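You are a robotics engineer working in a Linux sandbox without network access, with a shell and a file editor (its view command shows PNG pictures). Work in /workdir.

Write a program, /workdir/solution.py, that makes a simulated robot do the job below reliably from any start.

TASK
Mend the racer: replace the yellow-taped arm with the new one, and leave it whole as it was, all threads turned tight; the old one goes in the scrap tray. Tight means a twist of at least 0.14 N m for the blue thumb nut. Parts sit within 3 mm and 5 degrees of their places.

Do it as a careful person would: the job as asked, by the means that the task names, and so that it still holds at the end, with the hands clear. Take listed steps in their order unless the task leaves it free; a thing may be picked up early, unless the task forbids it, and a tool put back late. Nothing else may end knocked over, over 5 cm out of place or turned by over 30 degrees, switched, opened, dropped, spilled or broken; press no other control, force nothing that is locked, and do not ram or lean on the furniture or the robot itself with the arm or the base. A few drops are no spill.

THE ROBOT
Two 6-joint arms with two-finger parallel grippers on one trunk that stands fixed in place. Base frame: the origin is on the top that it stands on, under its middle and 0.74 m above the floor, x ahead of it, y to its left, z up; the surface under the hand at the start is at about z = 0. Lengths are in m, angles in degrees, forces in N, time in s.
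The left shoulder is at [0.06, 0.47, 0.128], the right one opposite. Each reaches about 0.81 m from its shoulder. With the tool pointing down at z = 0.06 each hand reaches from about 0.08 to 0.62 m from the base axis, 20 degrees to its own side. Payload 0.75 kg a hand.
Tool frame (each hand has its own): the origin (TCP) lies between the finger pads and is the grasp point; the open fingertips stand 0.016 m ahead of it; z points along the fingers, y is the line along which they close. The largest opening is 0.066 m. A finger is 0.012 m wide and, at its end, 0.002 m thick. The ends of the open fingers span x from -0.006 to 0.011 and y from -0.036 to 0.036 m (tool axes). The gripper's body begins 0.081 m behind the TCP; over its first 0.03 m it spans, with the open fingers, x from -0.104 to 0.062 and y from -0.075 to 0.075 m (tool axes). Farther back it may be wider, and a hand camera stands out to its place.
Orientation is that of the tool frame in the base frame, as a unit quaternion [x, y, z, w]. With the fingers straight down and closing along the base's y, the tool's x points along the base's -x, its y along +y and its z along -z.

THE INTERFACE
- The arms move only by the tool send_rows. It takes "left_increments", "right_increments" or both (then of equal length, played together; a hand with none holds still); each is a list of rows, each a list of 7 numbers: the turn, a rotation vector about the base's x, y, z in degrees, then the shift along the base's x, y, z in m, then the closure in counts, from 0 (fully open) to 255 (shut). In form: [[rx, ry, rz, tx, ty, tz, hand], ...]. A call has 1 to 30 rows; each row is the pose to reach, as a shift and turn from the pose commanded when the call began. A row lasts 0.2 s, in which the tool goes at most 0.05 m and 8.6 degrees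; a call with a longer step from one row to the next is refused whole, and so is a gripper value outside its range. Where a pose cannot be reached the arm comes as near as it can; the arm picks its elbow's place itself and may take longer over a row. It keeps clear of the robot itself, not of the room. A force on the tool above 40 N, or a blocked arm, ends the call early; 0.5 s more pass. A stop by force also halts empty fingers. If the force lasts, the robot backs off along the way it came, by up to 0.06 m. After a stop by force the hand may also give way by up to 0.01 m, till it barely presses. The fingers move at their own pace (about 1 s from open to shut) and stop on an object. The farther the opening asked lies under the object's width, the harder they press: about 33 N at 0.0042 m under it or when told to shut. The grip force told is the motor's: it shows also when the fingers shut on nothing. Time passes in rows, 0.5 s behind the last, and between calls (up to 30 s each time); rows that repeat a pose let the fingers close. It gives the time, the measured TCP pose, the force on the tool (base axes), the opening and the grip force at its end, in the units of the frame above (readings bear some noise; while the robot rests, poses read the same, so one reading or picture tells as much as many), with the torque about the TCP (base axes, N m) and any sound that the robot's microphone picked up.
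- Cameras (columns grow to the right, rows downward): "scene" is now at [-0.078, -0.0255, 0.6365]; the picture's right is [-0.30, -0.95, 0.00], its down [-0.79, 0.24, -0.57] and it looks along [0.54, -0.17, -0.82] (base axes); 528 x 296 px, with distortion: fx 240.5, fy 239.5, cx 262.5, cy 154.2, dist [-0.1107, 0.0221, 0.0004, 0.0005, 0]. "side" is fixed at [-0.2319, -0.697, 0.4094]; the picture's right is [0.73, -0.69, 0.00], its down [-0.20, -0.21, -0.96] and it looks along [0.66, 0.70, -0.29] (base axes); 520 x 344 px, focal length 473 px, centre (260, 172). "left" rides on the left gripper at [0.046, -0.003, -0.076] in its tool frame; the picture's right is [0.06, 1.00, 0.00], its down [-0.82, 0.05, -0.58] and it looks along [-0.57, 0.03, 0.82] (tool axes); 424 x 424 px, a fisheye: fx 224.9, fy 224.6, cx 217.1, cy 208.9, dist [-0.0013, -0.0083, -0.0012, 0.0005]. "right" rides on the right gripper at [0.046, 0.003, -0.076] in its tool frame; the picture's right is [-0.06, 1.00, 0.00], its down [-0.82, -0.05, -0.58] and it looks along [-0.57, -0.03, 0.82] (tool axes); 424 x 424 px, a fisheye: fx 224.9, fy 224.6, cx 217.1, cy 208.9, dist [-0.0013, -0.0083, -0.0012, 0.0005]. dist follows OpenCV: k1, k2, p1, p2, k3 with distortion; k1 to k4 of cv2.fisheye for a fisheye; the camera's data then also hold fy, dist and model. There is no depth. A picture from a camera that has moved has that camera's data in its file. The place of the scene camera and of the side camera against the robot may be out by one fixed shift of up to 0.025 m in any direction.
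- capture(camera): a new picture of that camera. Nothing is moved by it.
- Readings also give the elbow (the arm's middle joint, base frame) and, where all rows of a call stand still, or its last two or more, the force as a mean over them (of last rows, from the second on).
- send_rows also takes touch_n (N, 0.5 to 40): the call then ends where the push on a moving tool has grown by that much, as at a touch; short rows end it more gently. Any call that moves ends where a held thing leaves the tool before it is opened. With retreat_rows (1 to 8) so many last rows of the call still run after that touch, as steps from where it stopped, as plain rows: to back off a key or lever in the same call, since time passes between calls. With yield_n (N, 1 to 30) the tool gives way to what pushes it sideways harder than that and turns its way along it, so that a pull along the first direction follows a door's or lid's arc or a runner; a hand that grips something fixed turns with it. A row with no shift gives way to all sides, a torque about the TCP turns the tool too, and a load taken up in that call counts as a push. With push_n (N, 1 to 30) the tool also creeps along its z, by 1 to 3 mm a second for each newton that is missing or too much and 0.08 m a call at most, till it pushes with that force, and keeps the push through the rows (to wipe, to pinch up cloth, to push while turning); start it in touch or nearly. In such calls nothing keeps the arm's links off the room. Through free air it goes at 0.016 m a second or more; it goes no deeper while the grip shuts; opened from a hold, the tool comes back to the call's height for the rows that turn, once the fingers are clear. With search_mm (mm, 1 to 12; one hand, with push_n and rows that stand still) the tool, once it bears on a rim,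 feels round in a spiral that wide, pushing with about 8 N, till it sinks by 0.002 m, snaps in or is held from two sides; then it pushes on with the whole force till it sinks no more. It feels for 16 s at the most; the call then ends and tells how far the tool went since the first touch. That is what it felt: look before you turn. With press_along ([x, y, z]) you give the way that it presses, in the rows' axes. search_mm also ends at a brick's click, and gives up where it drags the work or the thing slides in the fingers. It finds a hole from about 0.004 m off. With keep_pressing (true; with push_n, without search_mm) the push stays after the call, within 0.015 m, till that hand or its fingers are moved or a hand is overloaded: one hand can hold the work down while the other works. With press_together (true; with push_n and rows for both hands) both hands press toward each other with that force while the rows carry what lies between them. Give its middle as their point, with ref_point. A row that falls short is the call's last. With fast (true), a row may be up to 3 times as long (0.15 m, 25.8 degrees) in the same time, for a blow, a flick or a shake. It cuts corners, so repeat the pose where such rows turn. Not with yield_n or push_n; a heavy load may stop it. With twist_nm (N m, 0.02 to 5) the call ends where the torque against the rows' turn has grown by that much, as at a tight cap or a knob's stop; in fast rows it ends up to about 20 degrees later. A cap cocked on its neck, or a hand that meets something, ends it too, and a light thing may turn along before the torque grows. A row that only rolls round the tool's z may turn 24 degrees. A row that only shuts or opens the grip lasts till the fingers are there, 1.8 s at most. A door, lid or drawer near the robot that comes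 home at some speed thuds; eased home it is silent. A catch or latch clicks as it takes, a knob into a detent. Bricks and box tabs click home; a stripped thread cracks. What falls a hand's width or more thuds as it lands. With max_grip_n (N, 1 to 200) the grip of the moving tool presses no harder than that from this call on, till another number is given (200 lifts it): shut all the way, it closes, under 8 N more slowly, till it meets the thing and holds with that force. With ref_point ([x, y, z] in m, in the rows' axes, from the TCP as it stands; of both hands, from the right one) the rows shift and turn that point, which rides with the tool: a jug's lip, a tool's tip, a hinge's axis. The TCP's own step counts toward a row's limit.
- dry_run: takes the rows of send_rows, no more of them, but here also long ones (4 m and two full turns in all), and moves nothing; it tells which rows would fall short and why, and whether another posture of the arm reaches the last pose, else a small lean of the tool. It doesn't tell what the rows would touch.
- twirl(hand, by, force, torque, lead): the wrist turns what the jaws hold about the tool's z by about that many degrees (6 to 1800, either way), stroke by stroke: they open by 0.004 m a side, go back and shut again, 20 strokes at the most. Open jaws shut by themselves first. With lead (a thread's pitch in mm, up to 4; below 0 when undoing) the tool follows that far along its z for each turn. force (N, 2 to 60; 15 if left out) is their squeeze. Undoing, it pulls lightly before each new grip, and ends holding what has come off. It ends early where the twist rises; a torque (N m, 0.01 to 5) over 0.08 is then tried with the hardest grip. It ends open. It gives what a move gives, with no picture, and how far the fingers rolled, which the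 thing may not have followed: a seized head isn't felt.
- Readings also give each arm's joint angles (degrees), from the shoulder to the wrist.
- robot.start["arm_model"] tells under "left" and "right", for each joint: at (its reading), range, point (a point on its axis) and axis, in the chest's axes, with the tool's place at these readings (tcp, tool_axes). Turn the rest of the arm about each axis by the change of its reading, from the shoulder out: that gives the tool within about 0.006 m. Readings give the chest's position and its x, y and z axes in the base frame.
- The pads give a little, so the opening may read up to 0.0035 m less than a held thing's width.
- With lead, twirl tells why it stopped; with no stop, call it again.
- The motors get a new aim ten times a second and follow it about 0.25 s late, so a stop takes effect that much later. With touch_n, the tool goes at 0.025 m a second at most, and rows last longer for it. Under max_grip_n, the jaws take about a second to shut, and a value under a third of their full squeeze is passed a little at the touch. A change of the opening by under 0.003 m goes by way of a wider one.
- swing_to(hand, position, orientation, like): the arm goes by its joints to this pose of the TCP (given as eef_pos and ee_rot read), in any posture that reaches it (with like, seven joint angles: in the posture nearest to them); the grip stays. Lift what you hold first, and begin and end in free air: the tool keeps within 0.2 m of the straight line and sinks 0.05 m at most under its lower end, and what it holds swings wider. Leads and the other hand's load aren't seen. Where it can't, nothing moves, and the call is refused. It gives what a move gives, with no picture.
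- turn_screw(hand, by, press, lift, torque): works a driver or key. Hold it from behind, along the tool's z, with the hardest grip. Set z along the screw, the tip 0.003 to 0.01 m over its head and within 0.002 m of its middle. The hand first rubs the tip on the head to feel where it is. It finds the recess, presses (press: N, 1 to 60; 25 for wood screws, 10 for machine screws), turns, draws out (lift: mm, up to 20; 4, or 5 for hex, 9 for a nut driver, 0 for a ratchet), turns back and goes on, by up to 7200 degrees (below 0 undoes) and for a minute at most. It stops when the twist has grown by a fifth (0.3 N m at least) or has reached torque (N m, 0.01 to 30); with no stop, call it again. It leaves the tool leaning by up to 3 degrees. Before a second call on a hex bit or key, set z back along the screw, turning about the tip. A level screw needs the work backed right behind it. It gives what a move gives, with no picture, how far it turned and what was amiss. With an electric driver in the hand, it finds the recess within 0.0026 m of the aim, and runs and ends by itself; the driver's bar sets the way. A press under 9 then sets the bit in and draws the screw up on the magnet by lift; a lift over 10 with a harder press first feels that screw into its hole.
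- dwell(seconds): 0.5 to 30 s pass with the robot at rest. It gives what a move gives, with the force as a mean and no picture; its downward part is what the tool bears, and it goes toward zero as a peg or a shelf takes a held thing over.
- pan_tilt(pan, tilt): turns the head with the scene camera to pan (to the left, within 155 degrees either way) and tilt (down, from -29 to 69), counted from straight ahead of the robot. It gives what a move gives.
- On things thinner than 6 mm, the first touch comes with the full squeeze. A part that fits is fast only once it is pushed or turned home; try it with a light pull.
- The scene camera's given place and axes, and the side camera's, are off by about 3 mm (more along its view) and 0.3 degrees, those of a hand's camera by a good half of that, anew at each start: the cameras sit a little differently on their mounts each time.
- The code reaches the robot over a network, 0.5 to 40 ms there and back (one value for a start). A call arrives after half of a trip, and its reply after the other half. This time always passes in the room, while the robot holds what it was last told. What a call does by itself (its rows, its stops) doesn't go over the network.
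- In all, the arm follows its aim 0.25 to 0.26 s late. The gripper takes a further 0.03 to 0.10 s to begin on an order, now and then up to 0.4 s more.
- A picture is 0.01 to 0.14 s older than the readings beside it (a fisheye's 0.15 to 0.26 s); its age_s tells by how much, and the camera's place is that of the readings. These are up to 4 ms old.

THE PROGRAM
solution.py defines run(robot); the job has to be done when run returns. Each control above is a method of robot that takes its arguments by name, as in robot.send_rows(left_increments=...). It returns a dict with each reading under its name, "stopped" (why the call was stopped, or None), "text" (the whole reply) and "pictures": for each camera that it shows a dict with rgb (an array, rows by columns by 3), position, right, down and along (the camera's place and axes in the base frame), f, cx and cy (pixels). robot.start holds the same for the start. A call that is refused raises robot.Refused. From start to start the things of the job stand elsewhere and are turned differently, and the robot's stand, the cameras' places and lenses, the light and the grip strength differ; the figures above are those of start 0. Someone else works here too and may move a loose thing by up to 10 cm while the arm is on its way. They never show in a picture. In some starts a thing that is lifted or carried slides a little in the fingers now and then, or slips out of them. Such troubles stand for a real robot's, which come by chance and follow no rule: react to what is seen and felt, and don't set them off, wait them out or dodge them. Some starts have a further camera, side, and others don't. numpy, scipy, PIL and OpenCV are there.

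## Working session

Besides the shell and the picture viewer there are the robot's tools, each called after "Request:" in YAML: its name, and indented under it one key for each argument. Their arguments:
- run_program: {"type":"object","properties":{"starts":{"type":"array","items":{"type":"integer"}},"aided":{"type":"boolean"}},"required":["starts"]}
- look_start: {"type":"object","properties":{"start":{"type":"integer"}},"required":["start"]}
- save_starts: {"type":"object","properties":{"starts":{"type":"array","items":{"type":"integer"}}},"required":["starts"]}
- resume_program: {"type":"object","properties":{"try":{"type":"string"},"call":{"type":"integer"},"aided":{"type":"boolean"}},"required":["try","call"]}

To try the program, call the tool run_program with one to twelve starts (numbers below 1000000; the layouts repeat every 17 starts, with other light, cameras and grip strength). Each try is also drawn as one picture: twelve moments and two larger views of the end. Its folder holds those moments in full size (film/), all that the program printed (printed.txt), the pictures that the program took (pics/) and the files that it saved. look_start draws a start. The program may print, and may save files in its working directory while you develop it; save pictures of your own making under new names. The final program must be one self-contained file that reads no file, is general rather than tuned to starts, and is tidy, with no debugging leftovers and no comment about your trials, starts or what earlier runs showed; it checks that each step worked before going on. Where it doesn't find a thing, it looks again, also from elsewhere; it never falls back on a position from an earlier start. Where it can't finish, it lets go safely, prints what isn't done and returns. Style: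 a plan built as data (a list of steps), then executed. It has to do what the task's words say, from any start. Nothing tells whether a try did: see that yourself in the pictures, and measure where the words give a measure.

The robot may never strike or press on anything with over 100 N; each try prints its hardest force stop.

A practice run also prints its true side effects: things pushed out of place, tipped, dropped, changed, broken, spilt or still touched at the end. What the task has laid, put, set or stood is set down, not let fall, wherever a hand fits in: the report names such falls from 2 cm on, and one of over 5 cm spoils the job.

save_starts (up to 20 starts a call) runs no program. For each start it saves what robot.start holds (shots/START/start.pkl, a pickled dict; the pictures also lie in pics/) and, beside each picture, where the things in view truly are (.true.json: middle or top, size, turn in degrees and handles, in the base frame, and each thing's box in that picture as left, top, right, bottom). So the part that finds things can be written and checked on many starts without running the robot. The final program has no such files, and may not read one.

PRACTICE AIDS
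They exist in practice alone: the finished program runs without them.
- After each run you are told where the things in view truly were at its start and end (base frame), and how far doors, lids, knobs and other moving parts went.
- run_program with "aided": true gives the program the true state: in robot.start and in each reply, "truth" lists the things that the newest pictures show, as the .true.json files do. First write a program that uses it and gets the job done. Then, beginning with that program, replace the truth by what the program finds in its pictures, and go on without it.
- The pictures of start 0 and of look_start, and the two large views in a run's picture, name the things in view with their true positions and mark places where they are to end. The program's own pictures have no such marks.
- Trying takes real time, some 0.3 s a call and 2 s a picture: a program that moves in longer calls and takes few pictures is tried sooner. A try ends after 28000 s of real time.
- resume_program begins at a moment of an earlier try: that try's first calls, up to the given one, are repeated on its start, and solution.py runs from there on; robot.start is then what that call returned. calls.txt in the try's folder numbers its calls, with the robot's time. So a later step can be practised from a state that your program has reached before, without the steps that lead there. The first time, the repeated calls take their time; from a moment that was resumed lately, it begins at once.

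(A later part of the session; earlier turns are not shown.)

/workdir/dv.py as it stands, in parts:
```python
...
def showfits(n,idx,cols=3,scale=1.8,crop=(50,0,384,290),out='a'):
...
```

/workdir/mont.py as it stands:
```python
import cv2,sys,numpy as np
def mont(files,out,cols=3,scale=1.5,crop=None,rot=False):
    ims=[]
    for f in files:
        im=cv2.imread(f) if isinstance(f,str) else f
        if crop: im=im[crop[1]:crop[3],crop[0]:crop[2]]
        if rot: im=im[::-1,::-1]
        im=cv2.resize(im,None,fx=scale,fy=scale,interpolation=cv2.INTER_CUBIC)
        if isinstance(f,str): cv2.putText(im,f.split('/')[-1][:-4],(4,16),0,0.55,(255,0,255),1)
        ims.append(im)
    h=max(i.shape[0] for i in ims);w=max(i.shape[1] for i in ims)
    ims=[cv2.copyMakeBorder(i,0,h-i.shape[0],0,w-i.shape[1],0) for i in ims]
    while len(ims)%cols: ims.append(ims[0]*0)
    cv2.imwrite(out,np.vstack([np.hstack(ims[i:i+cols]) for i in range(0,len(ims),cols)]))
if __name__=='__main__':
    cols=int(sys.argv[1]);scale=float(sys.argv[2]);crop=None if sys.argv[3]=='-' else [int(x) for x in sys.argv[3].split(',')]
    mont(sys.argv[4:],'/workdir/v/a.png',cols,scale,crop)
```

```bash
cd /workdir && cat parts.py hand.py
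```

```text
from geo import *

DOWN = np.diag([-1.0, 1.0, -1.0, 1.0])
TIP = 16.9
BOARD = 9.0
STUD = 44.0
MOTOR = 103.0
SLOTS = (45, 135, -135, -45)


def arm_solids(taped=False, at=np.eye(4)):
    motor = at @ shift(MOTOR)
    beam = np.array([(16, -8.3), (48, -8.2), (92, -6.35), (92, 6.35), (48, 8.2), (16, 8.3)])
    solids = [prism("dark", beam, 28.5, 34, at), prism("dark", disc(14.9), 28.5, 34, motor),
              prism("dark", disc(12), 34, 38.7, motor), prism("teal", disc(13.7), 38.7, 54, motor),
              prism("mixed", disc(2.5, 8), 54, 65, motor, False),
              Solid("orange", [(9, rect(99, 107.4, 20.4)), (28.5, rect(97.3, 108, 12))], at),
              prism("yellow", rect(28, 31.9, 9.7), 34, 34.1, at)]
    solids += [prism("copper", rect(5.5, 11.4, 4.5), 54, 54.1, motor @ turn("z", 60 * k)) for k in range(6)]
    if taped:
        solids += [prism("yellow", rect(51.4, 63.5, 16.3), 28.1, 35.6, at),
                   prism("mixed", rect(64.5, 82, 17), 34, 36, at, False)]
    return solids


def canopy_solids():
    rings = [(37, rect(-61.8, 61.8, 44.4, 9.3))]
    for a in np.radians([0, 30, 60, 90]):
        d = 6.15 * (1 - np.cos(a))
        rings.append((64.05 - 6.15 * (1 - np.sin(a)), rect(d - 61, 61 - d, 42 - 2 * d, 9.3 - d)))
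    return [Solid("orange", rings)] + [prism("dark", rect(x - 1.55, x + 1.55, 24.1), 64.05, 64.15)
                                       for x in (-28, -20, -12, 12, 20, 28)]


def plate_solids():
    return ([prism("silver", rect(-57.9, 57.9, 43.8, 6), 34.5, 36.6), prism("dark", rect(-14.85, 14.85, 29.8), 36.6, 48.6)]
            + [prism("rib", rect(x - 0.85, x + 0.85, 23.8), 48.6, 48.9) for x in range(-10, 11, 4)])


def nut_solids():
    return [prism("blue", disc(11.1), 41.9, 50), prism("blue", disc(6, 12), 36.6, 41.9)]


def body_solids():
    return [prism("dark", rect(-84, 84, 44.2, 8.2), 25.1, 28.5), prism("dark", rect(-33, 33, 66.1, 5), 25.1, 28.5),
            prism("dark", rect(-50, 50, 36), 9, 25.1, traced=False),
            prism("orange", rect(-82.6, -65.6, 23.2), 28.5, 48.2),
            prism("dark", disc(6.4, 12), -91.9, -82.6, shift(z=40.8) @ turn("y", 90)),
            prism("orange", rect(66.5, 81.5, 19.2), 28.5, 38.2),
            prism("dark", disc(4.4, 12), 0, 25, shift(78.7, 0, 35.6) @ turn("y", 58)),
            *[prism("mixed", disc(2.5, 8), 28.5, 57.2, shift(x), False) for x in (-STUD, STUD)]]


def finger_solids(gap, stuff="dark"):
    """Both fingers in the tool frame. As "mixed" they are a little larger, to mask what they hide."""
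    more = 0.8 * (stuff == "mixed")
    solids = []
    for side in (1, -1):
        def section(x0, x1, thickness):
            y0, y1 = sorted([side * (gap / 2 - more), side * (gap / 2 + thickness + more)])
            return np.array([(x1 + more, y1), (x0 - more, y1), (x0 - more, y0), (x1 + more, y0)])
        solids += [Solid(stuff, [(-28, section(-9.65, 18.25, 16.2)), (TIP, section(-2, 8.05, 1.8))]),
                   Solid("mixed", [(-70, section(-30, 26, 70)), (-38, section(-14, 22, 70))], traced=False),
                   Solid("mixed", [(-40, section(-14, 22, 32)), (-26, section(-11, 20, 21))], traced=False)]
    return solids


def resting(solids, roll=0.0, pitch=0.0):
    """The pose in which solids, turned so, lie on the board."""
    pose = turn("y", pitch) @ turn("x", roll)
    return shift(z=BOARD - min(carry(pose, s.corners)[:, 2].min() for s in solids)) @ pose


def tray_solids():
    return [prism("red", rect(-83, 83, 76), 9, 13),
            *[prism("red", rect(-85, 85, 3), 9, 37, shift(y=y)) for y in (-38.5, 38.5)],
            *[prism("red", rect(x - 1.5, x + 1.5, 80), 9, 37) for x in (-83.5, 83.5)]]


def surroundings():
    """What the hands keep away from: the robot's mast and feet, and the leaflet at the back of the bench."""
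    return [prism("mixed", disc(55), 0, 700), *[prism("mixed", disc(85), 0, 160, shift(60, y)) for y in (-470, 470)],
            Solid("mixed", [(0, rect(505, 800, 1600)), (280, rect(600, 800, 1600))])]


@functools.cache
def gripper_points(gap):
    """Points on the edges of the fingers, the gripper's body and its camera, in the tool frame."""
    fingers = finger_solids(gap)
    bulk = [*fingers[2::3], prism("dark", rect(-20, 24, 150), -81, -55), prism("dark", rect(-104, 62, 150), -111, -81),
            prism("dark", rect(25, 72, 44), -100, -68)]
    return np.vstack([s.frame(3) for s in fingers[::3]] + [s.frame(12) for s in bulk])


class Grips:
    """The tool poses, in a part's frame, in which the fingers close on a centre; the less their cost, the better."""

    def __init__(self, centre, width, depth, headings, cost, inset=3.0):
        ways = [(h, lean) for h in headings for lean in range(-180, 180, 10)]
        self.width, self.costs = width, np.array([cost(*way) for way in ways])
        self.poses = np.array([shift(*centre) @ turn("z", h) @ turn("y", lean) @ DOWN @ shift(-inset, 0, depth - TIP)
                               for h, lean in ways])


class Part:
    """A thing on the bench. Its pose is kept against its base: a hand, the racer's body, or None for the bench."""

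    def __init__(self, name, solids, colour, lies=((0, 0),), grips=None, seat=None, draw=0.0):
        self.name, self.solids, self.colour, self.grips, self.seat, self.draw = name, solids, colour, grips, seat, draw
        self.rests = [resting(solids, *lie) for lie in lies]
        self.points = np.vstack([s.frame(8) for s in solids])
        self.centre = (self.points.min(0) + self.points.max(0)) / 2
        self.base, self.local, self.sure = None, None, False

    @property
    def pose(self):
        return self.local if self.base is None else self.base.pose @ self.local

    @property
    def place(self):
        return carry(self.pose, self.centre)

    def put(self, pose, base):
        self.base, self.local = base, pose if base is None else inv(base.pose) @ pose


def make_parts():
    def upright(_, lean):
        return (lean / 4) ** 2

    def root_in_view(heading, lean):
        return ((abs(heading) - 25) / 20) ** 2 + ((lean - 20) / 15) ** 2

    arm_lies = ((0, -13), (0, 0), (93, -8), (-93, -8))
    bell = Grips((MOTOR, 0, 46.5), 27.4, 6.5, range(-175, 180, 10), root_in_view)
    head = Grips((0, 0, 46), 22.2, 5.5, range(0, 360, 30), upright, inset=0.7)
    parts = [Part("body", body_solids(), "orange"), Part("tray", tray_solids(), "red"),
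             Part("canopy", canopy_solids(), "orange", ((0, 0), (90, 0), (-90, 0), (180, 0)),
                  Grips((0, 0, 50), 43.5, 6.5, (0, 180), upright), np.eye(4), 26),
             Part("plate", plate_solids(), "silver", ((0, 0), (180, 0)),
                  Grips((0, 0, 42.6), 29.8, 3.6, (0, 180), upright), np.eye(4), 28),
             Part("old arm", arm_solids(taped=True), "teal", arm_lies, bell, None, 14),
             Part("new arm", arm_solids(), "teal", arm_lies, bell, None, 14)]
    parts += [Part(name, nut_solids(), "blue", ((0, 0), (90, 0), (180, 0)), head, shift(x), 24)
              for name, x in (("front nut", -STUD), ("rear nut", STUD))]
    parts += [Part(f"arm {k}", arm_solids(), "teal", arm_lies, bell, None, 14) for k in (1, 2, 3)]
    return {part.name: part for part in parts}
from sight import *
from parts import *
from devh import trace  # DEV

FULL_GAP = 66.0
SLACK = np.array([0.27, 0.62, 0.44, 0.12, 0.12, 0.3])
SAG = np.array([0.0, -0.9, -0.55, 0.0, 0.0, 0.0])
CAMERA = {"right": step([46, 3, -76, -26.9, -28.5, 90.3]), "left": step([46, -2.4, -76, -28.04, -26.45, 83.6])}


def pose_of(position, axes):
    T = shift(*(1000 * np.asarray(position, float)))
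    T[:3, :3] = Rotation.from_matrix(np.transpose(axes)).as_matrix()
    return T


def camera_pose(pic):
    return pose_of(pic["position"], [pic["right"], pic["down"], pic["along"]])


def error(goal, pose):
    """Shift and turn, along the base's axes, that lead from pose to goal."""
    return np.r_[goal[:3, 3] - pose[:3, 3], Rotation.from_matrix(goal[:3, :3] @ pose[:3, :3].T).as_rotvec(degrees=True)]


class Hand:
    """One arm with its gripper and camera. Poses are true ones: the readings with the joints' offsets added."""

    def __init__(self, robot, side):
        self.robot, self.side = robot, side
        model, self.used = robot.start["arm_model"][side], [0, 1, 3, 4, 5, 6]
        chest = np.array(robot.start["chest position"])
        self.at, self.limits = np.array(model["at"])[self.used], np.array(model["range"])[self.used]
        self.points = 1000 * (np.array(model["point"])[self.used] + chest)
        self.axes = unit(np.array(model["axis"])[self.used])
        self.home = pose_of(np.add(model["tcp"], chest), model["tool_axes"])
        self.offsets, self.sag, self.slack, self.mount = np.zeros(6), SAG.copy(), SLACK.copy(), CAMERA[side]
        self.stand, self.closure, self.calibrated = np.eye(4), 0.0, False
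        self.resting = shift(230, 0.85 * self.points[0, 1], 250) @ DOWN
        self.note(robot.start)
        self.aim = self.read
        self.find_mount(robot.start["pictures"].get(side) or self.picture())

    def find_mount(self, picture):
        """Places the camera on the gripper by where it sees the fingers."""
        fit = View(picture, self.mount).fit(finger_solids(self.gap), np.eye(4), [], [1, 1, 1, 0.15, 0.15, 0.15], stages=WIDE)
        if fit.share > 0.5:
            self.mount = inv(fit.pose) @ self.mount

    def forward(self, q):
        """The tool's pose at these joint angles, and its change per degree of each joint."""
        T, axes, points = np.eye(4), [], []
        turns = Rotation.from_rotvec(self.axes * (q - self.at)[:, None], degrees=True).as_matrix()
        for R, point, axis in zip(turns, self.points, self.axes):
            axes.append(T[:3, :3] @ axis)
            points.append(carry(T, point))
            joint = shift(*(point - R @ point))
            joint[:3, :3] = R
            T = T @ joint
        T = T @ self.home
        return T, np.vstack([np.radians(np.cross(axes, T[:3, 3] - np.array(points))).T, np.transpose(axes)])

    def inverse(self, goal, q):
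        q = np.array(q, float)
        for _ in range(40):
            pose, jacobian = self.forward(q)
            change = np.linalg.solve(jacobian.T @ jacobian + 1e-3 * np.eye(6), jacobian.T @ error(goal, pose))
            q += change * min(1, 20 / (abs(change).max() + 1e-9))
            if abs(change).max() < 1e-3:
                break
        return q

    def posture(self, goal):
        """The joint readings that bring the tool to the goal, elbow up; None if it is out of reach."""
        goal = inv(self.stand) @ goal
        way = goal[:2, 3] - self.points[0, :2]
        q = np.array([np.degrees(np.arctan2(way[1], way[0])) * np.sign(self.axes[0, 2]), 15, 90, 0, 75, 0])
        q[5] = unstep(inv(self.forward(q)[0]) @ goal)[5] * np.sign(self.axes[5] @ self.home[:3, 2])
        q = self.inverse(goal, q)
        reached = abs(error(goal, self.forward(q)[0])).max() < 0.1
        q = (q - self.offsets + 180) % 360 - 180
        margin = np.array([5, 5, 18, 5, 5, 8])
        return q if reached and np.all((q > self.limits[:, 0] + margin) & (q < self.limits[:, 1] - margin)) else None

    def may_reach(self, goals):
        """A quick test of many poses: is the wrist within the arm's length?"""
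        wrist = (inv(self.stand) @ goals @ np.r_[carry(inv(self.home), self.points[3]), 1])[..., :3]
        return np.linalg.norm(wrist - self.points[1], axis=-1) < np.linalg.norm(np.diff(self.points[1:4], axis=0), axis=1).sum()

    def note(self, reply):
        self.reply = reply
        self.read = pose_of(reply[self.side + "_eef_pos"], Rotation.from_quat(reply[self.side + "_ee_rot"]).as_matrix().T)
        self.q = self.inverse(self.read, np.array(reply[self.side + "_joint angles"])[self.used])
        self.gap = 1000 * reply[self.side + "_finger_gap"]

    @property
    def pose(self):
        return self.stand @ self.forward(self.q + self.offsets)[0]

    def swing(self, goal):
        """Goes by the joints through free air; afterwards the commanded pose is known exactly."""
        q = self.posture(goal)
        self.aim = self.forward(q + self.sag)[0]
        self.note(self.robot.swing_to(
            hand=self.side, position=(self.aim[:3, 3] / 1000).tolist(), like=np.insert(q, 2, 0).tolist(),
            orientation=Rotation.from_matrix(self.aim[:3, :3]).as_quat().tolist()))

    def send(self, aims, **options):
        """Commands these poses, one a row. Tells whether all rows were played."""
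        rows = [error(aim, self.aim) for aim in aims]
        rows = [[*map(float, r[3:]), *map(float, r[:3] / 1000), self.closure] for r in rows]
        self.note(self.robot.send_rows(**{self.side + "_increments": rows}, **options))
        if not self.reply["stopped"]:
            self.aim = aims[-1]
        elif "is now the measured one" in self.reply["text"]:
            self.aim = self.read
        else:
            line = [between(a, b, f) for a, b in zip([self.aim] + aims, aims) for f in np.arange(0, 1.01, 0.1)]
            self.aim = min(line, key=lambda aim: np.linalg.norm(error(aim, self.read)))
        return not self.reply["stopped"]

    def move(self, goal, pace=25.0, learn=True, **options):
        """Goes straight to the goal, pace mm a row, leading each joint by its friction."""
        end = self.posture(goal)
        if end is None:
            raise Trouble("a pose is out of reach")
        here, goal, q0, span = inv(self.stand) @ self.pose, inv(self.stand) @ goal, self.q, end - self.q
        sweep = [self.forward(q0 + f * span)[0] for f in np.linspace(0, 1, 9)]
        swept = 8 * max(np.linalg.norm(error(a, b)[3:]) for a, b in zip(sweep, sweep[1:]))
        n = int(max(np.linalg.norm(goal[:3, 3] - here[:3, 3]) / pace, swept / 6.5)) + 1
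        path = [q0]
        for f in np.arange(1, n + 1) / n:
            pose = self.forward(q0 + f * span + self.offsets)[0]
            pose[:3, 3] = here[:3, 3] + f * (goal[:3, 3] - here[:3, 3])
            path.append(self.inverse(pose, q0 + f * span + self.offsets) - self.offsets)
        ways = np.clip(np.diff(path, axis=0) / 0.08, -1, 1)
        aims = [self.forward(q + self.sag + self.slack * way)[0] for q, way in zip(path[1:], ways)]
        aims += [aims[-1]] * 2 + [self.forward(end + self.sag)[0]]
        for k in range(0, len(aims), 30):
            if not self.send(aims[k:k + 30], **options):
                return False
        if learn:
            miss = np.clip(end - self.q, -0.6, 0.6)
            self.sag += 0.45 * miss
            self.slack = np.clip(self.slack + 0.08 * miss * ways[-1], 0.3 * SLACK, 2 * SLACK)
        return True

    def roll(self, degrees, pace=23.0, **options):
        """Turns the last joint alone."""
        n = int(np.ceil(abs(degrees) / pace))
        return self.send([self.aim @ turn("z", degrees * k / n) for k in range(1, n + 1)], **options)

    def set_gap(self, gap, **options):
        self.closure = float(np.clip(255 * (1 - gap / FULL_GAP), 0, 255))
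        self.send([self.aim], **options)

    def fingers(self):
        return finger_solids(self.gap, "mixed"), self.pose

    def picture(self):
        return self.robot.capture(camera=self.side)["pictures"][self.side]

    def look(self):
        return View(self.picture(), self.pose @ self.mount)


class Trouble(Exception):
    """A step did not work."""
```

```bash
cd /workdir && cat job.py
```

```text
from hand import *

HEADROOM = 76.0
PITCH = 0.8
THREAD = 4.8
STROKE = 160.0
SQUEEZE = 18
CELL = 5.0
GRID = np.moveaxis(np.mgrid[120:520:CELL, -560:560:CELL, BOARD:BOARD + 1], 0, -1)[:, :, 0]


class Job:
    def __init__(self, robot):
        self.hands = [Hand(robot, side) for side in ("right", "left")]
        self.hand, self.parts = self.hands[0], make_parts()
        self.body, self.around = self.parts["body"], surroundings()
        self.bare = np.zeros(GRID.shape[:2], bool)

    # Seeing

    def scene(self, *without):
        return [(p.solids, p.pose) for p in self.parts.values() if p.local is not None and p not in without]

    def look(self):
        """Takes a picture and brings the racer's pose up to date."""
        view = self.hand.look()
        pose = self.body.pose
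        level = shift(*pose[:2, 3]) @ turn("z", heading(pose))
        fit = view.fit(self.body.solids, pose, self.scene(self.body) + [self.hand.fingers()],
                       [2, 2, 0.5, 0.2, 0.2, 1], prior=level)
        trace("body", fit, pose)  # DEV
        if fit.share > 0.5 and fit.count > 50:
            self.body.put(fit.pose, None)
        if not self.load():
            self.note_ground(view)
        return view

    def track(self, view, part, spread, stages=WIDE, axes=np.eye(3)):
        """Refits a part near its known pose; tells whether it was seen there."""
        fit = view.fit(part.solids, part.pose, self.scene(part) + [self.hand.fingers()], spread, axes, stages)
        trace(part.name, fit, part.pose)  # DEV
        seen = fit.share > 0.5 and fit.count > 12
        if seen:
            part.put(fit.pose, part.base)
        return seen

    def note_ground(self, view):
        """Marks where the board is seen bare."""
        cells = GRID.reshape(-1, 3)
        uv, rays = view.pixels(cells), unit(cells - view.eye[:3, 3])
        seen = np.flatnonzero(view.lens.sees(uv) & (rays[:, 2] < -0.6))
        seen = seen[np.isinf(cast(self.scene() + [self.hand.fingers()], view.eye[:3, 3], rays[seen])[0])]
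        u, v = np.round(uv[seen]).astype(int).T
        self.bare.flat[seen] = view.tints()[STUFF["ground"]][v, u]

    def spot(self, view, part, near=None, radius=np.inf, rests=None):
        """The best fit of a part anywhere in the picture, or None."""
        def allowed(places):
            inside = (places[:, 0] > 30) & (places[:, 0] < 560)
            return inside & (near is None or np.linalg.norm(places[:, :2] - near[:2], axis=1) < radius)

        if view is None:
            return None
        others = self.scene(part) * self.hand.calibrated + [self.hand.fingers()]
        best, most = None, 0
        for score, pose in view.guesses(part.solids, part.colour, rests or part.rests, others, allowed):
            fit = view.fit(part.solids, pose, others, [8, 8, 8, 8, 8, 8], stages=WIDE)
            trace(f"spot {part.name} {score:.2f}", fit, pose)  # DEV
            merit = fit.share**2 * np.sqrt(fit.count) * (0.5 + score)
            if fit.share > 0.55 and fit.count > 6 and merit > most:
                best, most = fit, merit
        return best

    def look_at(self, place, distance, yaw=0.0, lean=0.0):
        """Looks at a place on the bench from above, leaning out from the shoulder as far as reach demands."""
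        outward = place[:2] - self.hand.points[0, :2]
        spot = shift(*place[:2], BOARD) @ turn("z", np.degrees(np.arctan2(outward[1], outward[0])))
        for out in (0, 10, 20, -12, 30, 40, 50):
            for more in (0, -40, 40):
                goal = spot @ turn("y", -out) @ turn("z", yaw + more) @ turn("y", lean) @ DOWN @ shift(-20, 0, -distance)
                if self.can_stand(self.hand, goal, FULL_GAP, 10):
                    self.travel(goal)
                    return self.look() if self.hand.calibrated else self.hand.look()
        return None

    def hand_for(self, place):
        """The working hand, unless the place is too far for it to look at."""
        return min(self.hands, key=lambda hand: max(np.linalg.norm(place[:2] - hand.points[0, :2]), 810) - (hand is self.hand))

    def find(self, part, last):
        """Searches the bench for a part, from where it should be outward, and makes sure of it from close by."""
        part.base, part.local, part.sure = None, None, False
        places = sorted((np.array([x, y, last[2]]) for x in (170, 360) for y in range(-480, 400, 170)),
                        key=lambda place: np.linalg.norm(place - last))
        for place, yaw in [(last, -40), (last, 70)] + [(place, -20) for place in places]:
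            self.use(self.hand_for(place))
            self.open(FULL_GAP)
            fit = self.spot(self.look_at(place, 200, yaw), part)
            if fit:
                place = carry(fit.pose, part.centre)
                self.use(self.hand_for(place))
                fit = self.spot(self.look_at(place, 85 + np.ptp(part.points, axis=0).max() / 3), part, place, 70)
            if fit:
                part.local, part.sure = fit.pose, True
                return
        raise Trouble(f"the {part.name} is nowhere to be seen")

    # Getting to know the racer and the arms

    def find_racer(self):
        whole = Part("racer", body_solids() + canopy_solids() + [s for a in SLOTS for s in arm_solids(at=turn("z", a))], "orange")
        for y in (-130, 0, -280):
            fit = self.spot(self.look_at(np.array([310, y]), 220, -50), whole)
            if fit and fit.count > 120:
                break
        else:
            raise Trouble("the racer is nowhere to be seen")
        whole.put(fit.pose, None)
        self.calibrate(whole)
        self.body.put(whole.pose, None)
        view = self.hand.look()
        tape = view.tints()[STUFF["yellow"]].astype(np.float32)
        marks = view.pixels(np.array([carry(whole.pose @ turn("z", a), (57.5, 0, 35.6)) for a in SLOTS]))
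        yellow = [cv2.getRectSubPix(tape, (7, 7), tuple(uv)).mean() for uv in marks.tolist()]
        trace(f"tape {yellow}")  # DEV
        if max(yellow) < 0.2:
            raise Trouble("no arm shows yellow tape")
        for name, slot in zip(("arm 1", "arm 2", "arm 3", "old arm"), np.array(SLOTS)[np.argsort(yellow)]):
            self.parts[name].seat = turn("z", slot)
        self.parts["new arm"].seat = self.parts["old arm"].seat
        for part in self.parts.values():
            if part.seat is not None and part.name != "new arm":
                part.base, part.local, part.sure = self.body, part.seat, True

    def calibrate(self, racer):
        """Finds the joints' offsets that make the racer stand level and at one place from all sides."""
        hand, sights, mount = self.hand, [], self.hand.mount
        known = None if self.body.local is None else racer.pose
        for distance, yaw, lean in ((150, -50, 0), (120, 50, 15), (100, 130, 0), (95, -10, -10), (135, -90, 10), (170, 0, 0)):
            view = self.look_at(racer.place, distance, yaw, lean)
            if view is None:
                continue
            fits = [view.fit(racer.solids, racer.pose, [hand.fingers()], [10, 10, 10, 4, 4, 4], stages=WIDE)]
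            if not sights:
                fits.append(self.spot(view, racer, racer.place, 90) or fits[0])
                fits += [view.fit(racer.solids, fit.pose @ turn("z", 180), [hand.fingers()], [3] * 6) for fit in fits]
            fit = max(fits, key=lambda fit: fit.share * fit.count * (known is None or fit.pose[:3, 0] @ known[:3, 0] > 0))
            trace(f"cal {[round(float(f.share), 2) for f in fits]}", fit, racer.pose)  # DEV
            if fit.share < 0.55:
                continue
            sights.append((hand.q, inv(view.eye) @ fit.pose))

            def misfit(x):
                pose = shift(*x[12:15]) @ turn("z", x[15])
                seen = [error(pose, hand.forward(q + x[:6])[0] @ step(x[6:12]) @ mount @ sight) for q, sight in sights]
                return np.r_[(seen / np.repeat([0.4, 0.15], 3)).ravel(), x[:6] / 2.5, x[6:12] / np.repeat([0.3, 0.2], 3), x[14]]

            solved = least_squares(misfit, np.r_[np.zeros(12), fit.pose[:3, 3], heading(fit.pose)])
            x = solved.x
            trace(f"  x {x} cost {solved.cost:.1f}")  # DEV
            hand.offsets, hand.mount = x[:6], step(x[6:12]) @ mount
            racer.local = shift(*x[12:15]) @ turn("z", x[15])
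            if len(sights) == 5:
                break
        if len(sights) < 3:
            raise Trouble("the racer is not seen well enough")
        hand.stand = shift(z=-racer.pose[2, 3]) if known is None else known @ inv(racer.pose)
        racer.local, hand.calibrated = hand.stand @ racer.pose, True

    def use(self, hand):
        """Lets this hand work and sends the other one aside."""
        if hand is not self.hand:
            self.go_home()
            self.hand = hand
        if not hand.calibrated:
            seated = [s.moved(p.local) for p in self.parts.values() if p.base is self.body for s in p.solids]
            racer = Part("racer", self.body.solids + seated, "orange")
            racer.put(self.body.pose, None)
            self.calibrate(racer)

    def go_home(self):
        self.travel(self.hand.resting)

    # Planning

    def clearance(self, points, *without, limit=25.0):
        least = limit
        for solids, pose in self.scene(*without) + [(self.around, np.eye(4))]:
            local = carry(inv(pose), points)
            least = min(least, *(solid.distance(local, limit) for solid in solids))
        return least

    def can_stand(self, hand, pose, gap, margin, *without):
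        return hand.posture(pose) is not None and self.clearance(carry(pose, gripper_points(gap)), *without) > margin

    def can_serve(self, hand, part, pose, grip):
        """Whether the hand can hold the part so at this pose, and lift it from there."""
        tool, low = pose @ grip, carry(pose, part.points)[:, 2].min()
        gap = part.grips.width + 8
        points = gripper_points(gap)
        return (carry(tool, points)[:, 2] - 8 * (points[:, 2] < -30)).min() > low + 1 \
            and min(s.distance(carry(grip, points), 5) for s in part.solids) > 0.8 \
            and self.can_stand(hand, tool, gap, 0.5, part) \
            and self.can_stand(hand, shift(z=max(HEADROOM - low, 0) + 5) @ tool, gap, 0.5, part)

    def route(self, part, start, goals, fussy, hands=None, grips=None):
        """The best hand, grip and goal to take a part from start to one of the goals (the earlier, the better)."""
        grips, costs = (part.grips.poses, part.grips.costs) if grips is None else (grips, np.zeros(len(grips)))
        picks, puts = start @ grips, np.array(goals)[:, None] @ grips
        leans = [tilt(poses @ DOWN) for poses in (picks, puts)]
        cost = costs * (1 if fussy else 0.1) + (leans[0] / 25) ** 2 + (leans[1] / 25) ** 2 + 0.1 * np.arange(len(goals))[:, None]
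        cost += np.linalg.norm(picks[:, :2, 0] - puts[:, :, :2, 0], axis=2)
        fair = (leans[0] < 56) & (leans[1] < 56) & (costs < (4 if fussy else np.inf))
        options = []
        for hand in hands or self.hands:
            extra = 2 * (hand is not self.hand) + 4 * (not hand.calibrated)
            near = np.argwhere(fair & hand.may_reach(picks) & hand.may_reach(shift(z=45) @ puts))
            options += [(cost[g, k] + extra, hand, g, k) for g, k in near]
        takes = {}
        for _, hand, g, k in sorted(options, key=lambda option: option[0])[:1500]:
            if (hand, k) not in takes:
                takes[hand, k] = self.can_serve(hand, part, start, grips[k])
            if takes[hand, k] and self.can_serve(hand, part, goals[g], grips[k]):
                return hand, grips[k], goals[g]
        return None

    def free_poses(self, part, rest, yaws, near, count=40):
        """Poses in which the part lies on bare board with room around it, the nearest first."""
        room = cv2.distanceTransform(np.uint8(np.pad(self.bare, 1)), cv2.DIST_L2, 3)[1:-1, 1:-1] * CELL
        cells = GRID[::3, ::3][room[::3, ::3] > 15]
        poses = []
        for cell in cells[np.argsort(np.linalg.norm(cells - near, axis=1))]:
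            for yaw in yaws:
                pose = turn("z", yaw) @ rest
                pose = shift(*(cell - carry(pose, part.centre))[:2]) @ pose
                points = carry(pose, part.points)
                i, j = np.clip(np.round((points - GRID[0, 0])[:, :2] / CELL).astype(int), 0, np.array(room.shape) - 1).T
                if room[i, j].min() > 12 and self.clearance(points, part, limit=33) > 32:
                    poses.append(pose)
            if len(poses) >= count:
                break
        return poses

    # Moving

    def load(self):
        return [part for part in self.parts.values() if part.base is self.hand]

    def go(self, goal, pace=25.0, **options):
        if not self.hand.move(goal, pace, **options):
            raise Trouble(f"a move was stopped: {self.hand.reply['stopped']}")

    def travel(self, goal):
        """Goes to the goal over everything that stands on the bench."""
        hand, here = self.hand, self.hand.pose
        if np.abs(error(goal, here) * [1, 1, 0, 1, 1, 1]).max() > 12:
            points = np.vstack([gripper_points(round(hand.gap))] + [carry(part.local, part.points) for part in self.load()])
            dip = min((points @ between(here, goal, f)[2, :3]).min() for f in np.linspace(0, 1, 5))
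            here, over = (shift(z=max(0, HEADROOM - dip - pose[2, 3])) @ pose for pose in (here, goal))
            if here[2, 3] > hand.pose[2, 3] + 3:
                self.go(here, 15)
            end = hand.posture(over)
            if end is not None and abs(end[5] - hand.q[5]) > 50 and tilt(here @ DOWN) < 12:
                hand.roll(end[5] - hand.q[5])
            if over[2, 3] > goal[2, 3] + 3:
                self.go(over)
        self.go(goal)

    def settle(self, goal, within=1.0, pace=10.0):
        """Goes to the goal and corrects till the readings are within so many mm of it."""
        for _ in range(5):
            self.go(goal, pace)
            if np.linalg.norm(error(goal, self.hand.pose) * [1, 1, 0.6, 0.7, 0.7, 0.7]) < within:
                break

    def open(self, gap):
        for part in self.load():
            part.put(part.pose, None)
        if abs(self.hand.gap - gap) > 2:
            self.hand.set_gap(min(gap, FULL_GAP))

    def shut(self, part, force=SQUEEZE):
        self.hand.set_gap(0, max_grip_n=force)
        if not -4.5 < self.hand.gap - part.grips.width < 2:
            raise Trouble(f"the fingers did not close on the {part.name}")

    def reach_for(self, part, grip, room=18):
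        """Brings the open fingers around the part, looking at it on the way."""
        self.travel(part.pose @ grip @ shift(z=-42))
        self.open(part.grips.width + room)
        for back in (20, 0):
            spread = [1, 1, 1, 1, 1, 2] if part.base is self.body else [4, 4, 4, 3, 3, 5]
            if not self.track(self.look(), part, spread) and part.base is None:
                part.sure = False
                raise Trouble(f"the {part.name} is not where it was")
            self.settle(part.pose @ grip @ shift(z=-back), 1.2 + back / 10)

    def check_hold(self, part):
        """Looks where the part sits in the fingers."""
        view = self.look()
        if abs(self.hand.gap - part.grips.width + 1.5) > 4 or not self.track(view, part, [2, 0.5, 2, 1, 3, 1], axes=self.hand.pose[:3, :3]):
            raise Trouble(f"the {part.name} is not in the fingers as it was taken")
        return view

    def lift(self, part):
        """Lifts the gripped part straight off what it sits on."""
        height = part.draw if part.base is self.body else 12
        part.put(part.pose, self.hand)
        self.go(shift(z=height) @ self.hand.pose, 6)
        self.check_hold(part)

    def set_down(self, part, goal):
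        self.travel(shift(z=25) @ goal @ inv(part.local))
        self.check_hold(part)
        self.go(shift(z=-0.5) @ goal @ inv(part.local), 6, learn=False)
        self.let_go(part)

    def let_go(self, part):
        self.open(part.grips.width + 14)
        self.go(self.hand.pose @ shift(z=-32), 12)
        part.sure = self.track(self.look(), part, [3, 3, 3, 3, 3, 3])

    # Steps

    def survey(self):
        for hand in self.hands[::-1]:
            hand.swing(hand.resting)
        self.find_racer()
        for name, side in (("tray", 160), ("new arm", -190)):
            self.find(self.parts[name], self.body.place + [30, side, 0])

    def park(self, part):
        way = self.route(part, part.pose, self.free_poses(part, part.rests[0], (0, 90), self.body.place), True)
        hand, grip, goal = way
        self.use(hand)
        self.reach_for(part, grip, 8 if part.colour == "blue" else 18)
        self.shut(part)
        self.lift(part)
        self.set_down(part, goal)

    def over_stud(self, nut, roll):
        """The tool's pose around a nut on its stud, with the wrist at this angle."""
        yaw = heading(self.hand.pose @ DOWN) + self.hand.q[5] - roll
        return shift(*carry(nut.pose, (0, 0, 41.5 + TIP))) @ turn("z", yaw) @ DOWN @ shift(-0.5)

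    def regrip(self, nut, roll, force=SQUEEZE):
        """Opens, rolls the wrist to this angle and takes the nut again, centred on the stud."""
        hand = self.hand
        self.open(nut.grips.width + 7)
        hand.roll(roll - hand.q[5])
        self.look()
        goal = self.over_stud(nut, roll)
        trace(f"regrip {error(goal, hand.pose)[:3]}")  # DEV
        if np.linalg.norm(error(goal, hand.pose) * [1, 1, 0.6, 0.5, 0.5, 0]) > 1.3:
            self.settle(goal, 1.3)
        self.shut(nut, force)

    def unscrew(self, nut):
        hand, grip, _ = self.route(nut, nut.pose, [nut.pose], True)
        self.use(hand)
        self.travel(nut.pose @ grip @ shift(z=-25))
        self.open(nut.grips.width + 7)
        hand.roll(STROKE - hand.q[5])
        self.look()
        self.settle(self.over_stud(nut, STROKE) @ shift(z=-12), 1.5)
        rise = 0
        for _ in range(8):
            self.regrip(nut, STROKE)
            before = hand.q[5]
            hand.roll(-2 * STROKE)
            trace(f"stroke {hand.gap:.1f} {hand.reply[hand.side + '_moment']} {hand.reply['stopped']}")  # DEV
            rise += PITCH * (before - hand.q[5]) / 360
            nut.local = nut.seat @ shift(z=min(rise, THREAD))
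        self.lift(nut)
        goals = self.free_poses(nut, nut.rests[0], (heading(nut.pose),), self.body.place)
        self.set_down(nut, self.route(nut, nut.pose, goals, True, [hand], inv(nut.local)[None])[2])
```

```bash
cd /workdir && cat solution.py devh.py ed.py dv.py fake.py
```

```text
import sys; sys.path.insert(0,'/workdir')
from job import *
import devh
devh.patch(View)
@devh.guard
def run(robot):
    j=Job(robot); P=j.parts
    j.survey(); devh.checkpoint(j,'surveyed')
    j.park(P['canopy']); devh.checkpoint(j,'canopy')
    j.unscrew(P['front nut']); devh.checkpoint(j,'nut')
    j.unscrew(P['rear nut']); devh.checkpoint(j,'nut')
    j.park(P['plate']); devh.checkpoint(j,'plate')
"""development harness: logs calls, pictures and fits"""
import pickle,time,cv2,numpy as np,os,traceback
import sight
np.set_printoptions(precision=2,suppress=True,linewidth=180)
LOG=[]; FITS=[]
class Proxy:
    def __init__(s,robot): s._r=robot; s.start=robot.start; s.Refused=robot.Refused; s.n=0; s.n0=0; CUR[0]=s; s.truth=None; s.shots=0
    def __getattr__(s,name):
        f=getattr(s._r,name)
        def g(**k):
            o=f(**k); s.n+=1
            e=dict(kind=name,k=k,n=s.n+s.n0,o={a:b for a,b in o.items() if a!='pictures'})
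            if name=='capture':
                e.update(kind='shot',cam=k['camera'],tag=f'c{s.n+s.n0}',pic=dict(o['pictures'][k['camera']]),truth=o.get('truth'),o=s.__dict__.get('last',s.start)); s.truth=o.get('truth')
                e['o']={a:b for a,b in e['o'].items() if a!='pictures'}; s.shots+=1
            elif 'time_s' in o: s.last=o
            if name!='capture' and (o.get('stopped') or extra(o)): trace(f'! {name} {extra(o)}')
            LOG.append(e); return o
        return g
def extra(o):
    return [l[:200] for l in o['text'].split('\n') if not l.startswith(('time_s','left_','right_','chest','head pan')) and 'joints allow' not in l]
def patch(View):
    f0=View.fit; i0=View.__init__
    def init(self,*a,**k):
        i0(self,*a,**k); self.idx=sum(e['kind']=='shot' for e in LOG)-1
    def fit(self,solids,*a,**k):
        self.last=None; r=f0(self,solids,*a,**k)
        if self.last is not None and (k.get('stages') is None or k['stages'][-1][1]<1.1): FITS.append(dict(idx=self.idx,uv=self.last['uv'].astype(np.float32),sc=self.last['sc'].astype(np.float32),share=r.share,count=r.count,pose=r.pose,eye=self.eye,n=len(solids)))
        return r
    View.fit=fit; View.__init__=init
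def save():
    pickle.dump(LOG,open('log.pkl','wb')); pickle.dump(FITS,open('fits.pkl','wb'))

TRACE=[]; STATE={}; CUR=[None]
def trace(t,fit=None,pose=None):
    from geo import unstep,Rotation
    r=CUR[0]; n=f"{r.n+r.n0:4d} {r.__dict__.get('last',r.start)['time_s']:6.1f} " if r else ''
    if fit is not None:
        d=Rotation.from_matrix(fit.pose[:3,:3]@pose[:3,:3].T).as_rotvec(degrees=True)
        t+=f" {fit.share:.2f}/{fit.count:.0f} at {unstep(fit.pose).round(1)} by {(fit.pose[:3,3]-pose[:3,3]).round(1)} {d.round(1)}".replace('  ',' ').replace('  ',' ')
    TRACE.append(n+t)
    with open('trace.txt','a') as f: f.write(n+t+'\n')
def checkpoint(job,name):
    r=CUR[0]
    for h in job.hands: h.robot=None
    STATE[r.n+r.n0]=pickle.dumps(job)
    for h in job.hands: h.robot=r
    pickle.dump(STATE,open('state.pkl','wb')); trace(f'=== {name}')
def restore(robot,d,call):
    job=pickle.loads(pickle.load(open(f'/workdir/runs/{d}/state.pkl','rb'))[call]); robot.n0=call
    for h in job.hands: h.robot=robot
    return job

def guard(f):
    def run(robot):
        robot=Proxy(robot)
        try: f(robot)
        except Exception as e:
            trace(traceback.format_exc()); print('EXC',repr(e)[:200])
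        finally: save()
    return run
def sub(f,*pairs):
    s=open('/workdir/'+f).read()
    for a,b in zip(pairs[::2],pairs[1::2]):
        assert a in s,(f,a[:60])
        s=s.replace(a,b)
    open('/workdir/'+f,'w').write(s)
def block(f,start,end,new):
    s=open('/workdir/'+f).read(); a=s.index(start); b=s.index(end,a+1) if end else len(s)
    open('/workdir/'+f,'w').write(s[:a]+new+s[b:])
import pickle,glob,sys,cv2,numpy as np
from mont import mont
def run(n): return sorted(glob.glob(f'/workdir/runs/{n:03d}_*'))[0]
def shots(n,cam=None):
    return [e for e in pickle.load(open(run(n)+'/log.pkl','rb')) if e['kind']=='shot' and (cam is None or e['cam']==cam)]
def show(n,idx,cols=3,scale=1.5,crop=None,out='a'):
    S=shots(n); ims=[]
    for i in idx:
        im=np.ascontiguousarray(S[i]['pic']['rgb'][...,::-1])
        if crop: im=im[crop[1]:crop[3],crop[0]:crop[2]]
        im=cv2.resize(im,None,fx=scale,fy=scale,interpolation=cv2.INTER_CUBIC)
        cv2.putText(im,f"{i} {S[i]['tag']}",(4,16),0,0.55,(255,0,255),1); ims.append(im)
    mont(ims,f'/workdir/v/{out}.png',cols,1)
from geo import *
np.set_printoptions(precision=2,suppress=True,linewidth=180)
def Tread(o,h='right'):
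    T=shift(*np.array(o[h+'_eef_pos'])*1000);T[:3,:3]=Rotation.from_quat(o[h+'_ee_rot']).as_matrix();return T
def Tcam(p):
    T=shift(*np.array(p['position'])*1000);T[:3,:3]=Rotation.from_matrix(np.c_[p['right'],p['down'],p['along']]).as_matrix();return T
def starts():
    import os
    return {int(k):pickle.load(open(f'/workdir/shots/{k}/start.pkl','rb')) for k in sorted(os.listdir('/workdir/shots'),key=int)}
def draw(rgb,lns,scale=3,crop=(0,0,424,424),name=''):
    im=cv2.resize(np.ascontiguousarray(np.clip(rgb,0,255).astype(np.uint8)[...,::-1]),None,fx=scale,fy=scale,interpolation=cv2.INTER_CUBIC)
    for ln in lns:
        for k,uv in enumerate(ln['uv']):
            good='sc' not in ln or ln['sc'][k]>.2
            cv2.circle(im,tuple(np.round(((uv+.5)*scale-.5)*8).astype(int)),7,(0,255,255) if good else (255,0,255),-1,cv2.LINE_AA,3)
    im=im[int(crop[1]*scale):int(crop[3]*scale),int(crop[0]*scale):int(crop[2]*scale)].copy()
    cv2.putText(im,name,(4,16),0,0.55,(255,0,255),1)
    return im
def showfits(n,idx,cols=3,scale=1.8,crop=(50,0,384,290),out='a'):
    d=run(n) if isinstance(n,int) else sorted(glob.glob(f'/workdir/runs/*{n}'))[-1]
    S=[e for e in pickle.load(open(d+'/log.pkl','rb')) if e['kind']=='shot']; F=pickle.load(open(d+'/fits.pkl','rb')); ims=[]
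    for i in idx:
        if isinstance(i,str): i=[k for k,s in enumerate(S) if int(s['tag'][1:])>=int(i)][0]
        i%=len(S); f=[x for x in F if x['idx']==i]
        ims.append(draw(S[i]['pic']['rgb'],f[-3:],scale,crop if S[i]['cam']!='scene' else (0,0,528,296),f"{i} {S[i]['tag']} "+' '.join(f"{x['share']:.2f}/{x['count']:.0f}" for x in f[-3:])))
    mont(ims,f'/workdir/v/{out}.png',cols,1)
import pickle,sys,numpy as np
from job import *
class R: pass
def job(k):
    r=R(); r.start=pickle.load(open(f'/workdir/shots/{k}/start.pkl','rb')); return Job(r)
```

View /workdir/start0/pics/000_scene.png

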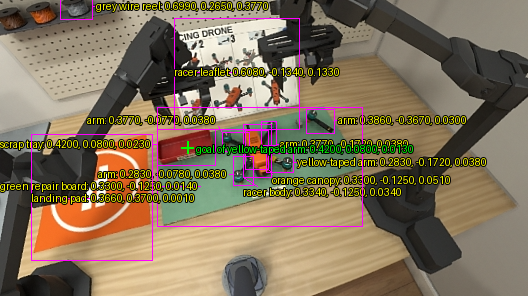

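```bash
cd /workdir && ls runs runs/013_start0 && cat runs/013_start0/trace.txt | cut -c1-170 | tail -75
```

```text
runs:
003_start0
004_start0
005_start0
006_start0
006_start1
006_start2
007_start0
008_start0
009_start0
010_start0
011_start0
011_start1
011_start2
012_start0
012_start14
012_start8
012_start9
013_start0
013_start14

runs/013_start0:
calls.txt
film
film.png
fits.pkl
log.pkl
pics
printed.txt
solution.py
state.pkl
trace.txt
  24   41.1 spot tray 0.38 0.13/10 at [ 451.5 156.8 2.6 0.7 0.7 -111.3] by [ 5.7 -2.5 2.6] [ 0.8 -0.1 -1.3]
  24   41.1 spot tray 0.37 0.45/31 at [432.9 167. -3.8 1.8 1.4 -89.6] by [ 3. -0.9 -3.8] [ 2. -0.3 0.4]
  24   41.1 spot tray 0.36 0.46/35 at [433.1 154.1 -4.3 0.9 1.1 -90.1] by [-4.8 -1.5 -4.3] [1.3 0. 9.9]
  27   45.1 body 0.83/45 at [ 337.2 -132.9 0.1 0. -0. -1.1] by [ 1.4 -0. 0.1] [ 0. -0. -0.2]
  27   45.1 spot tray 0.95 0.87/104 at [432.4 72.4 -4.9 2.3 2.2 89. ] by [ 2.4 0.3 -4.9] [ 0.1 2.9 -0.9]
  27   45.1 spot tray 0.94 0.86/106 at [432.3 72.3 -4.7 -2.1 2.1 -91. ] by [ 2.4 4.4 -4.7] [-0. 2.6 -1. ]
  27   45.1 spot tray 0.94 0.86/107 at [432.5 72.3 -4.9 -1.8 1.9 -90.9] by [-1.4 4.8 -4.9] [0.3 2.3 9. ]
  27   45.1 spot tray 0.91 0.76/92 at [436.6 76.1 -12. -1.2 11. -85.4] by [ -1.4 7.8 -12. ] [ 5.6 8.4 -5.6]
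  29   49.4 body 0.00/0 at [ 335.8 -132.9 0.  0.  0. -0.8] by [0. 0. 0.] [0. 0. 0.]
  29   49.4 spot tray 0.36 0.55/76 at [433.3 116.4 -3.1 -3. -2.9 89.2] by [ 3.3 0.4 -3.1] [-0. -3.8 -0.8]
  29   49.4 spot tray 0.35 0.48/60 at [432.2 136.4 -4.3 2.3 3.1 89.2] by [ 2.2 -3.6 -4.3] [-0.5 3.4 -0.8]
  29   49.4 spot tray 0.34 0.49/61 at [432.3 136.6 -4. 2.2 2. 89.3] by [-9.8 -3.8 -4. ] [0.4 2.7 9.3]
  29   49.4 spot tray 0.34 0.55/75 at [433.1 118. -3.4 -1.9 -1.9 89.2] by [ 3. -2.4 -3.4] [-0.2 -2.4 9.2]
  31   54.5 body 0.79/35 at [ 335.2 -132.3 -0. -0.  0. -2. ] by [-0.6 0.5 -0. ] [-0. 0. -1.2]
  31   54.5 spot new arm 0.59 0.87/81 at [ 342.8 -412.3 -21.7 3.7 -12.9 38.2] by [0.2 0.1 0.4] [-0.4 -0.6 -1.7]
  31   54.5 spot new arm 0.28 0.53/43 at [ 348.7 -435.4 18.3 -65.7 -13.4 33.9] by [4.6 4.6 1.6] [15.5 26.9 3.9]
  31   54.5 spot new arm 0.26 0.57/50 at [ 311.4 -393. 47.9 117.6 34.3 29.9] by [-3.6 1.6 31.2] [20.9 17.1 0.6]
  31   54.5 spot new arm 0.19 0.86/81 at [ 342.7 -412.3 -21.5 3.8 -12.8 38.2] by [ 6.2 14.8 -21.5] [ 8.7 -9.8 -11.6]
  33   57.7 body 0.00/0 at [ 335.8 -132.9 0.  0.  0. -0.8] by [0. 0. 0.] [0. 0. 0.]
  33   57.7 spot new arm 0.65 0.74/112 at [ 341. -413. -22.5 4.4 -11.7 38.6] by [-1.6 -0.5 -0.5] [-0.3 0.8 -1.3]
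  33   57.7 spot new arm 0.45 0.46/69 at [ 345.4 -410.1 -33.8 8.2 -21.9 39. ] by [ 15.6 1.5 -11.7] [ 5.9 -8. 9.5]
  33   57.7 spot new arm 0.38 0.49/60 at [ 313.6 -385.8 15.8 94.3 23.9 36.1] by [-1.4 8.9 -1. ] [ 2.7 0. -2.4]
  33   57.7 spot new arm 0.38 0.28/34 at [ 341.9 -432.4 10. -88.8 -24.7 12.1] by [-6.2 7.6 -6.8] [ 0.8 0.7 -6.2]
  33   57.7 === surveyed
  37   64.4 body 0.91/100 at [ 335.4 -132.6 0. -0.  0.1 -0.9] by [-0.4 0.2 0. ] [-0. 0.1 -0.1]
  37   64.4 canopy 0.96/313 at [ 335.4 -132.8 0. -0.1 0.1 -1. ] by [-0. -0.1 0. ] [-0.1 0. -0.1]
  39   66.4 body 0.88/84 at [ 335.2 -133.1 -0. -0.  0.1 -0.8] by [-0.2 -0.5 -0.1] [-0. -0. 0.1]
  39   66.4 canopy 0.93/367 at [ 335. -133.3 0.2 -0.2 0.3 -0.9] by [-0.2 -0. 0.2] [-0.1 0.2 0. ]
  42   72.1 ! send_rows ['heard: pop']
  43   72.1 body 0.83/31 at [ 334.2 -133.8 0.2 -0.  0. -0.8] by [-1.1 -0.7 0.2] [-0. -0. 0.]
  43   72.1 canopy 0.84/372 at [ 334.5 -134.5 22.7 -0.6 0.5 -1. ] by [0.1 0.3 0.1] [-0.1 -0. -0. ]
  47   78.2 body 0.00/0 at [ 335.2 -133.1 -0. -0.  0.1 -0.8] by [0. 0. 0.] [0. 0. 0.]
  47   78.2 canopy 0.88/404 at [283.6 53.2 -9.6 -0.8 0.2 0.2] by [ 0.3 0.1 -0.1] [ 0.1 -0.2 0. ]
  51   82.9 body 0.00/0 at [ 335.2 -133.1 -0. -0.  0.1 -0.8] by [0. 0. 0.] [0. 0. 0.]
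  51   82.9 canopy 0.91/324 at [286.1 59.9 -27.2 0.2 -0.1 0.1] by [ 1.2 2.5 -3.6] [-0.2 0.1 -0.1]
  51   82.9 === canopy
  57   92.0 body 0.48/68 at [ 335.5 -133.7 -0.1 -0. -0. -3.5] by [ 0.3 -0.6 -0. ] [ 0. -0.1 -2.7]
  61   95.7 body 0.97/130 at [ 335.2 -133.2 0.2 0.1 0. -0.9] by [-0. -0.1 0.3] [ 0.1 -0. -0. ]
  61   95.7 regrip [ -0.7   -0.55 -10.85]
  65  103.3 stroke 21.1 [0.1, 0.04, -0.04] None
  68  107.6 body 0.32/41 at [ 335.9 -131.7 -0. -0. -0. -3.1] by [ 0.7 1.5 -0.3] [-0.1 -0. -2.2]
  68  107.6 regrip [ 0.91 -1.95 -0.68]
  71  113.8 stroke 20.8 [0.07, 0.04, -0.03] None
  74  118.3 body 0.32/42 at [ 335.6 -132.5 -0. -0. -0. -3.1] by [ 0.4 0.7 -0.3] [-0.1 -0. -2.2]
  74  118.3 regrip [ 0.27 -1.03 -0.41]
  76  122.9 stroke 20.4 [0.04, 0.03, -0.01] None
  79  127.2 body 0.34/42 at [ 336. -132.6 0. -0. -0. -3.1] by [ 0.9 0.6 -0.2] [-0.1 -0. -2.2]
  79  127.2 regrip [-0.62 -0.72 -0.4 ]
  81  131.7 stroke 20.4 [0.06, 0.04, -0.06] None
  84  136.0 body 0.32/43 at [ 336. -131.7 -0.1 -0. -0. -3. ] by [ 0.8 1.6 -0.3] [-0.1 -0. -2.2]
  84  136.0 regrip [-1.4  -1.42 -0.17]
  87  141.9 stroke 20.8 [-0.04, -0.02, -0.03] None
  90  146.1 body 0.35/46 at [ 335.9 -132.5 -0.1 -0. -0. -3.1] by [ 0.8 0.7 -0.3] [-0.1 -0. -2.2]
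  90  146.1 regrip [-0.54 -1.51 -0.46]
  93  152.0 stroke 20.9 [0.05, 0.05, -0.07] None
  96  156.3 body 0.40/50 at [ 335. -133.3 -0.1 -0. -0. -3.4] by [-0.2 -0.1 -0.3] [-0.1 -0. -2.6]
  96  156.3 regrip [ 0.8  -1.01 -0.67]
  99  162.4 stroke 21.0 [0.0, -0.03, -0.02] None
 102  166.7 body 0.32/43 at [ 335.1 -132.2 -0.3 -0.  0. -2.8] by [-0. 1. -0.5] [-0.1 0. -1.9]
 102  166.7 regrip [-0.66 -1.5  -0.51]
 105  172.8 stroke 21.1 [0.0, -0.03, -0.02] None
 107  174.8 body 0.66/53 at [ 335.5 -132.3 0.1 0.  0. -0.2] by [ 0.4 0.9 -0.1] [-0.1 -0. 0.7]
 107  174.8 front nut 0.65/17 at [ 291.5 -132.2 29.  0.1 0.1 -1. ] by [ 0. 0. -0.1] [-0.1 0.1 -0.1]
 107  174.8 Traceback (most recent call last):
  File "/workdir/devh.py", line 57, in run
    try: f(robot)
         ~^^^^^^^
  File "solution.py", line 10, in run
    j.unscrew(P['front nut']); devh.checkpoint(j,'nut')
    ~~~~~~~~~^^^^^^^^^^^^^^^^
  File "/workdir/job.py", line 376, in unscrew
    self.set_down(nut, self.route(nut, nut.pose, goals, True, [hand], inv(nut.local)[None])[2])
                       ~~~~~~~~~~~~~~~~~~~~~~~~~~~~~~~~~~~~~~~~~~~~~~~~~~~~~~~~~~~~~~~~~~~~^^^
TypeError: 'NoneType' object is not subscriptable
```

```bash
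cd /workdir && python -c "
from dv import *
showfits('013_start0',['24','27','29','33'],2,1.5,(0,0,424,330))"
```

```text
(no output)
```

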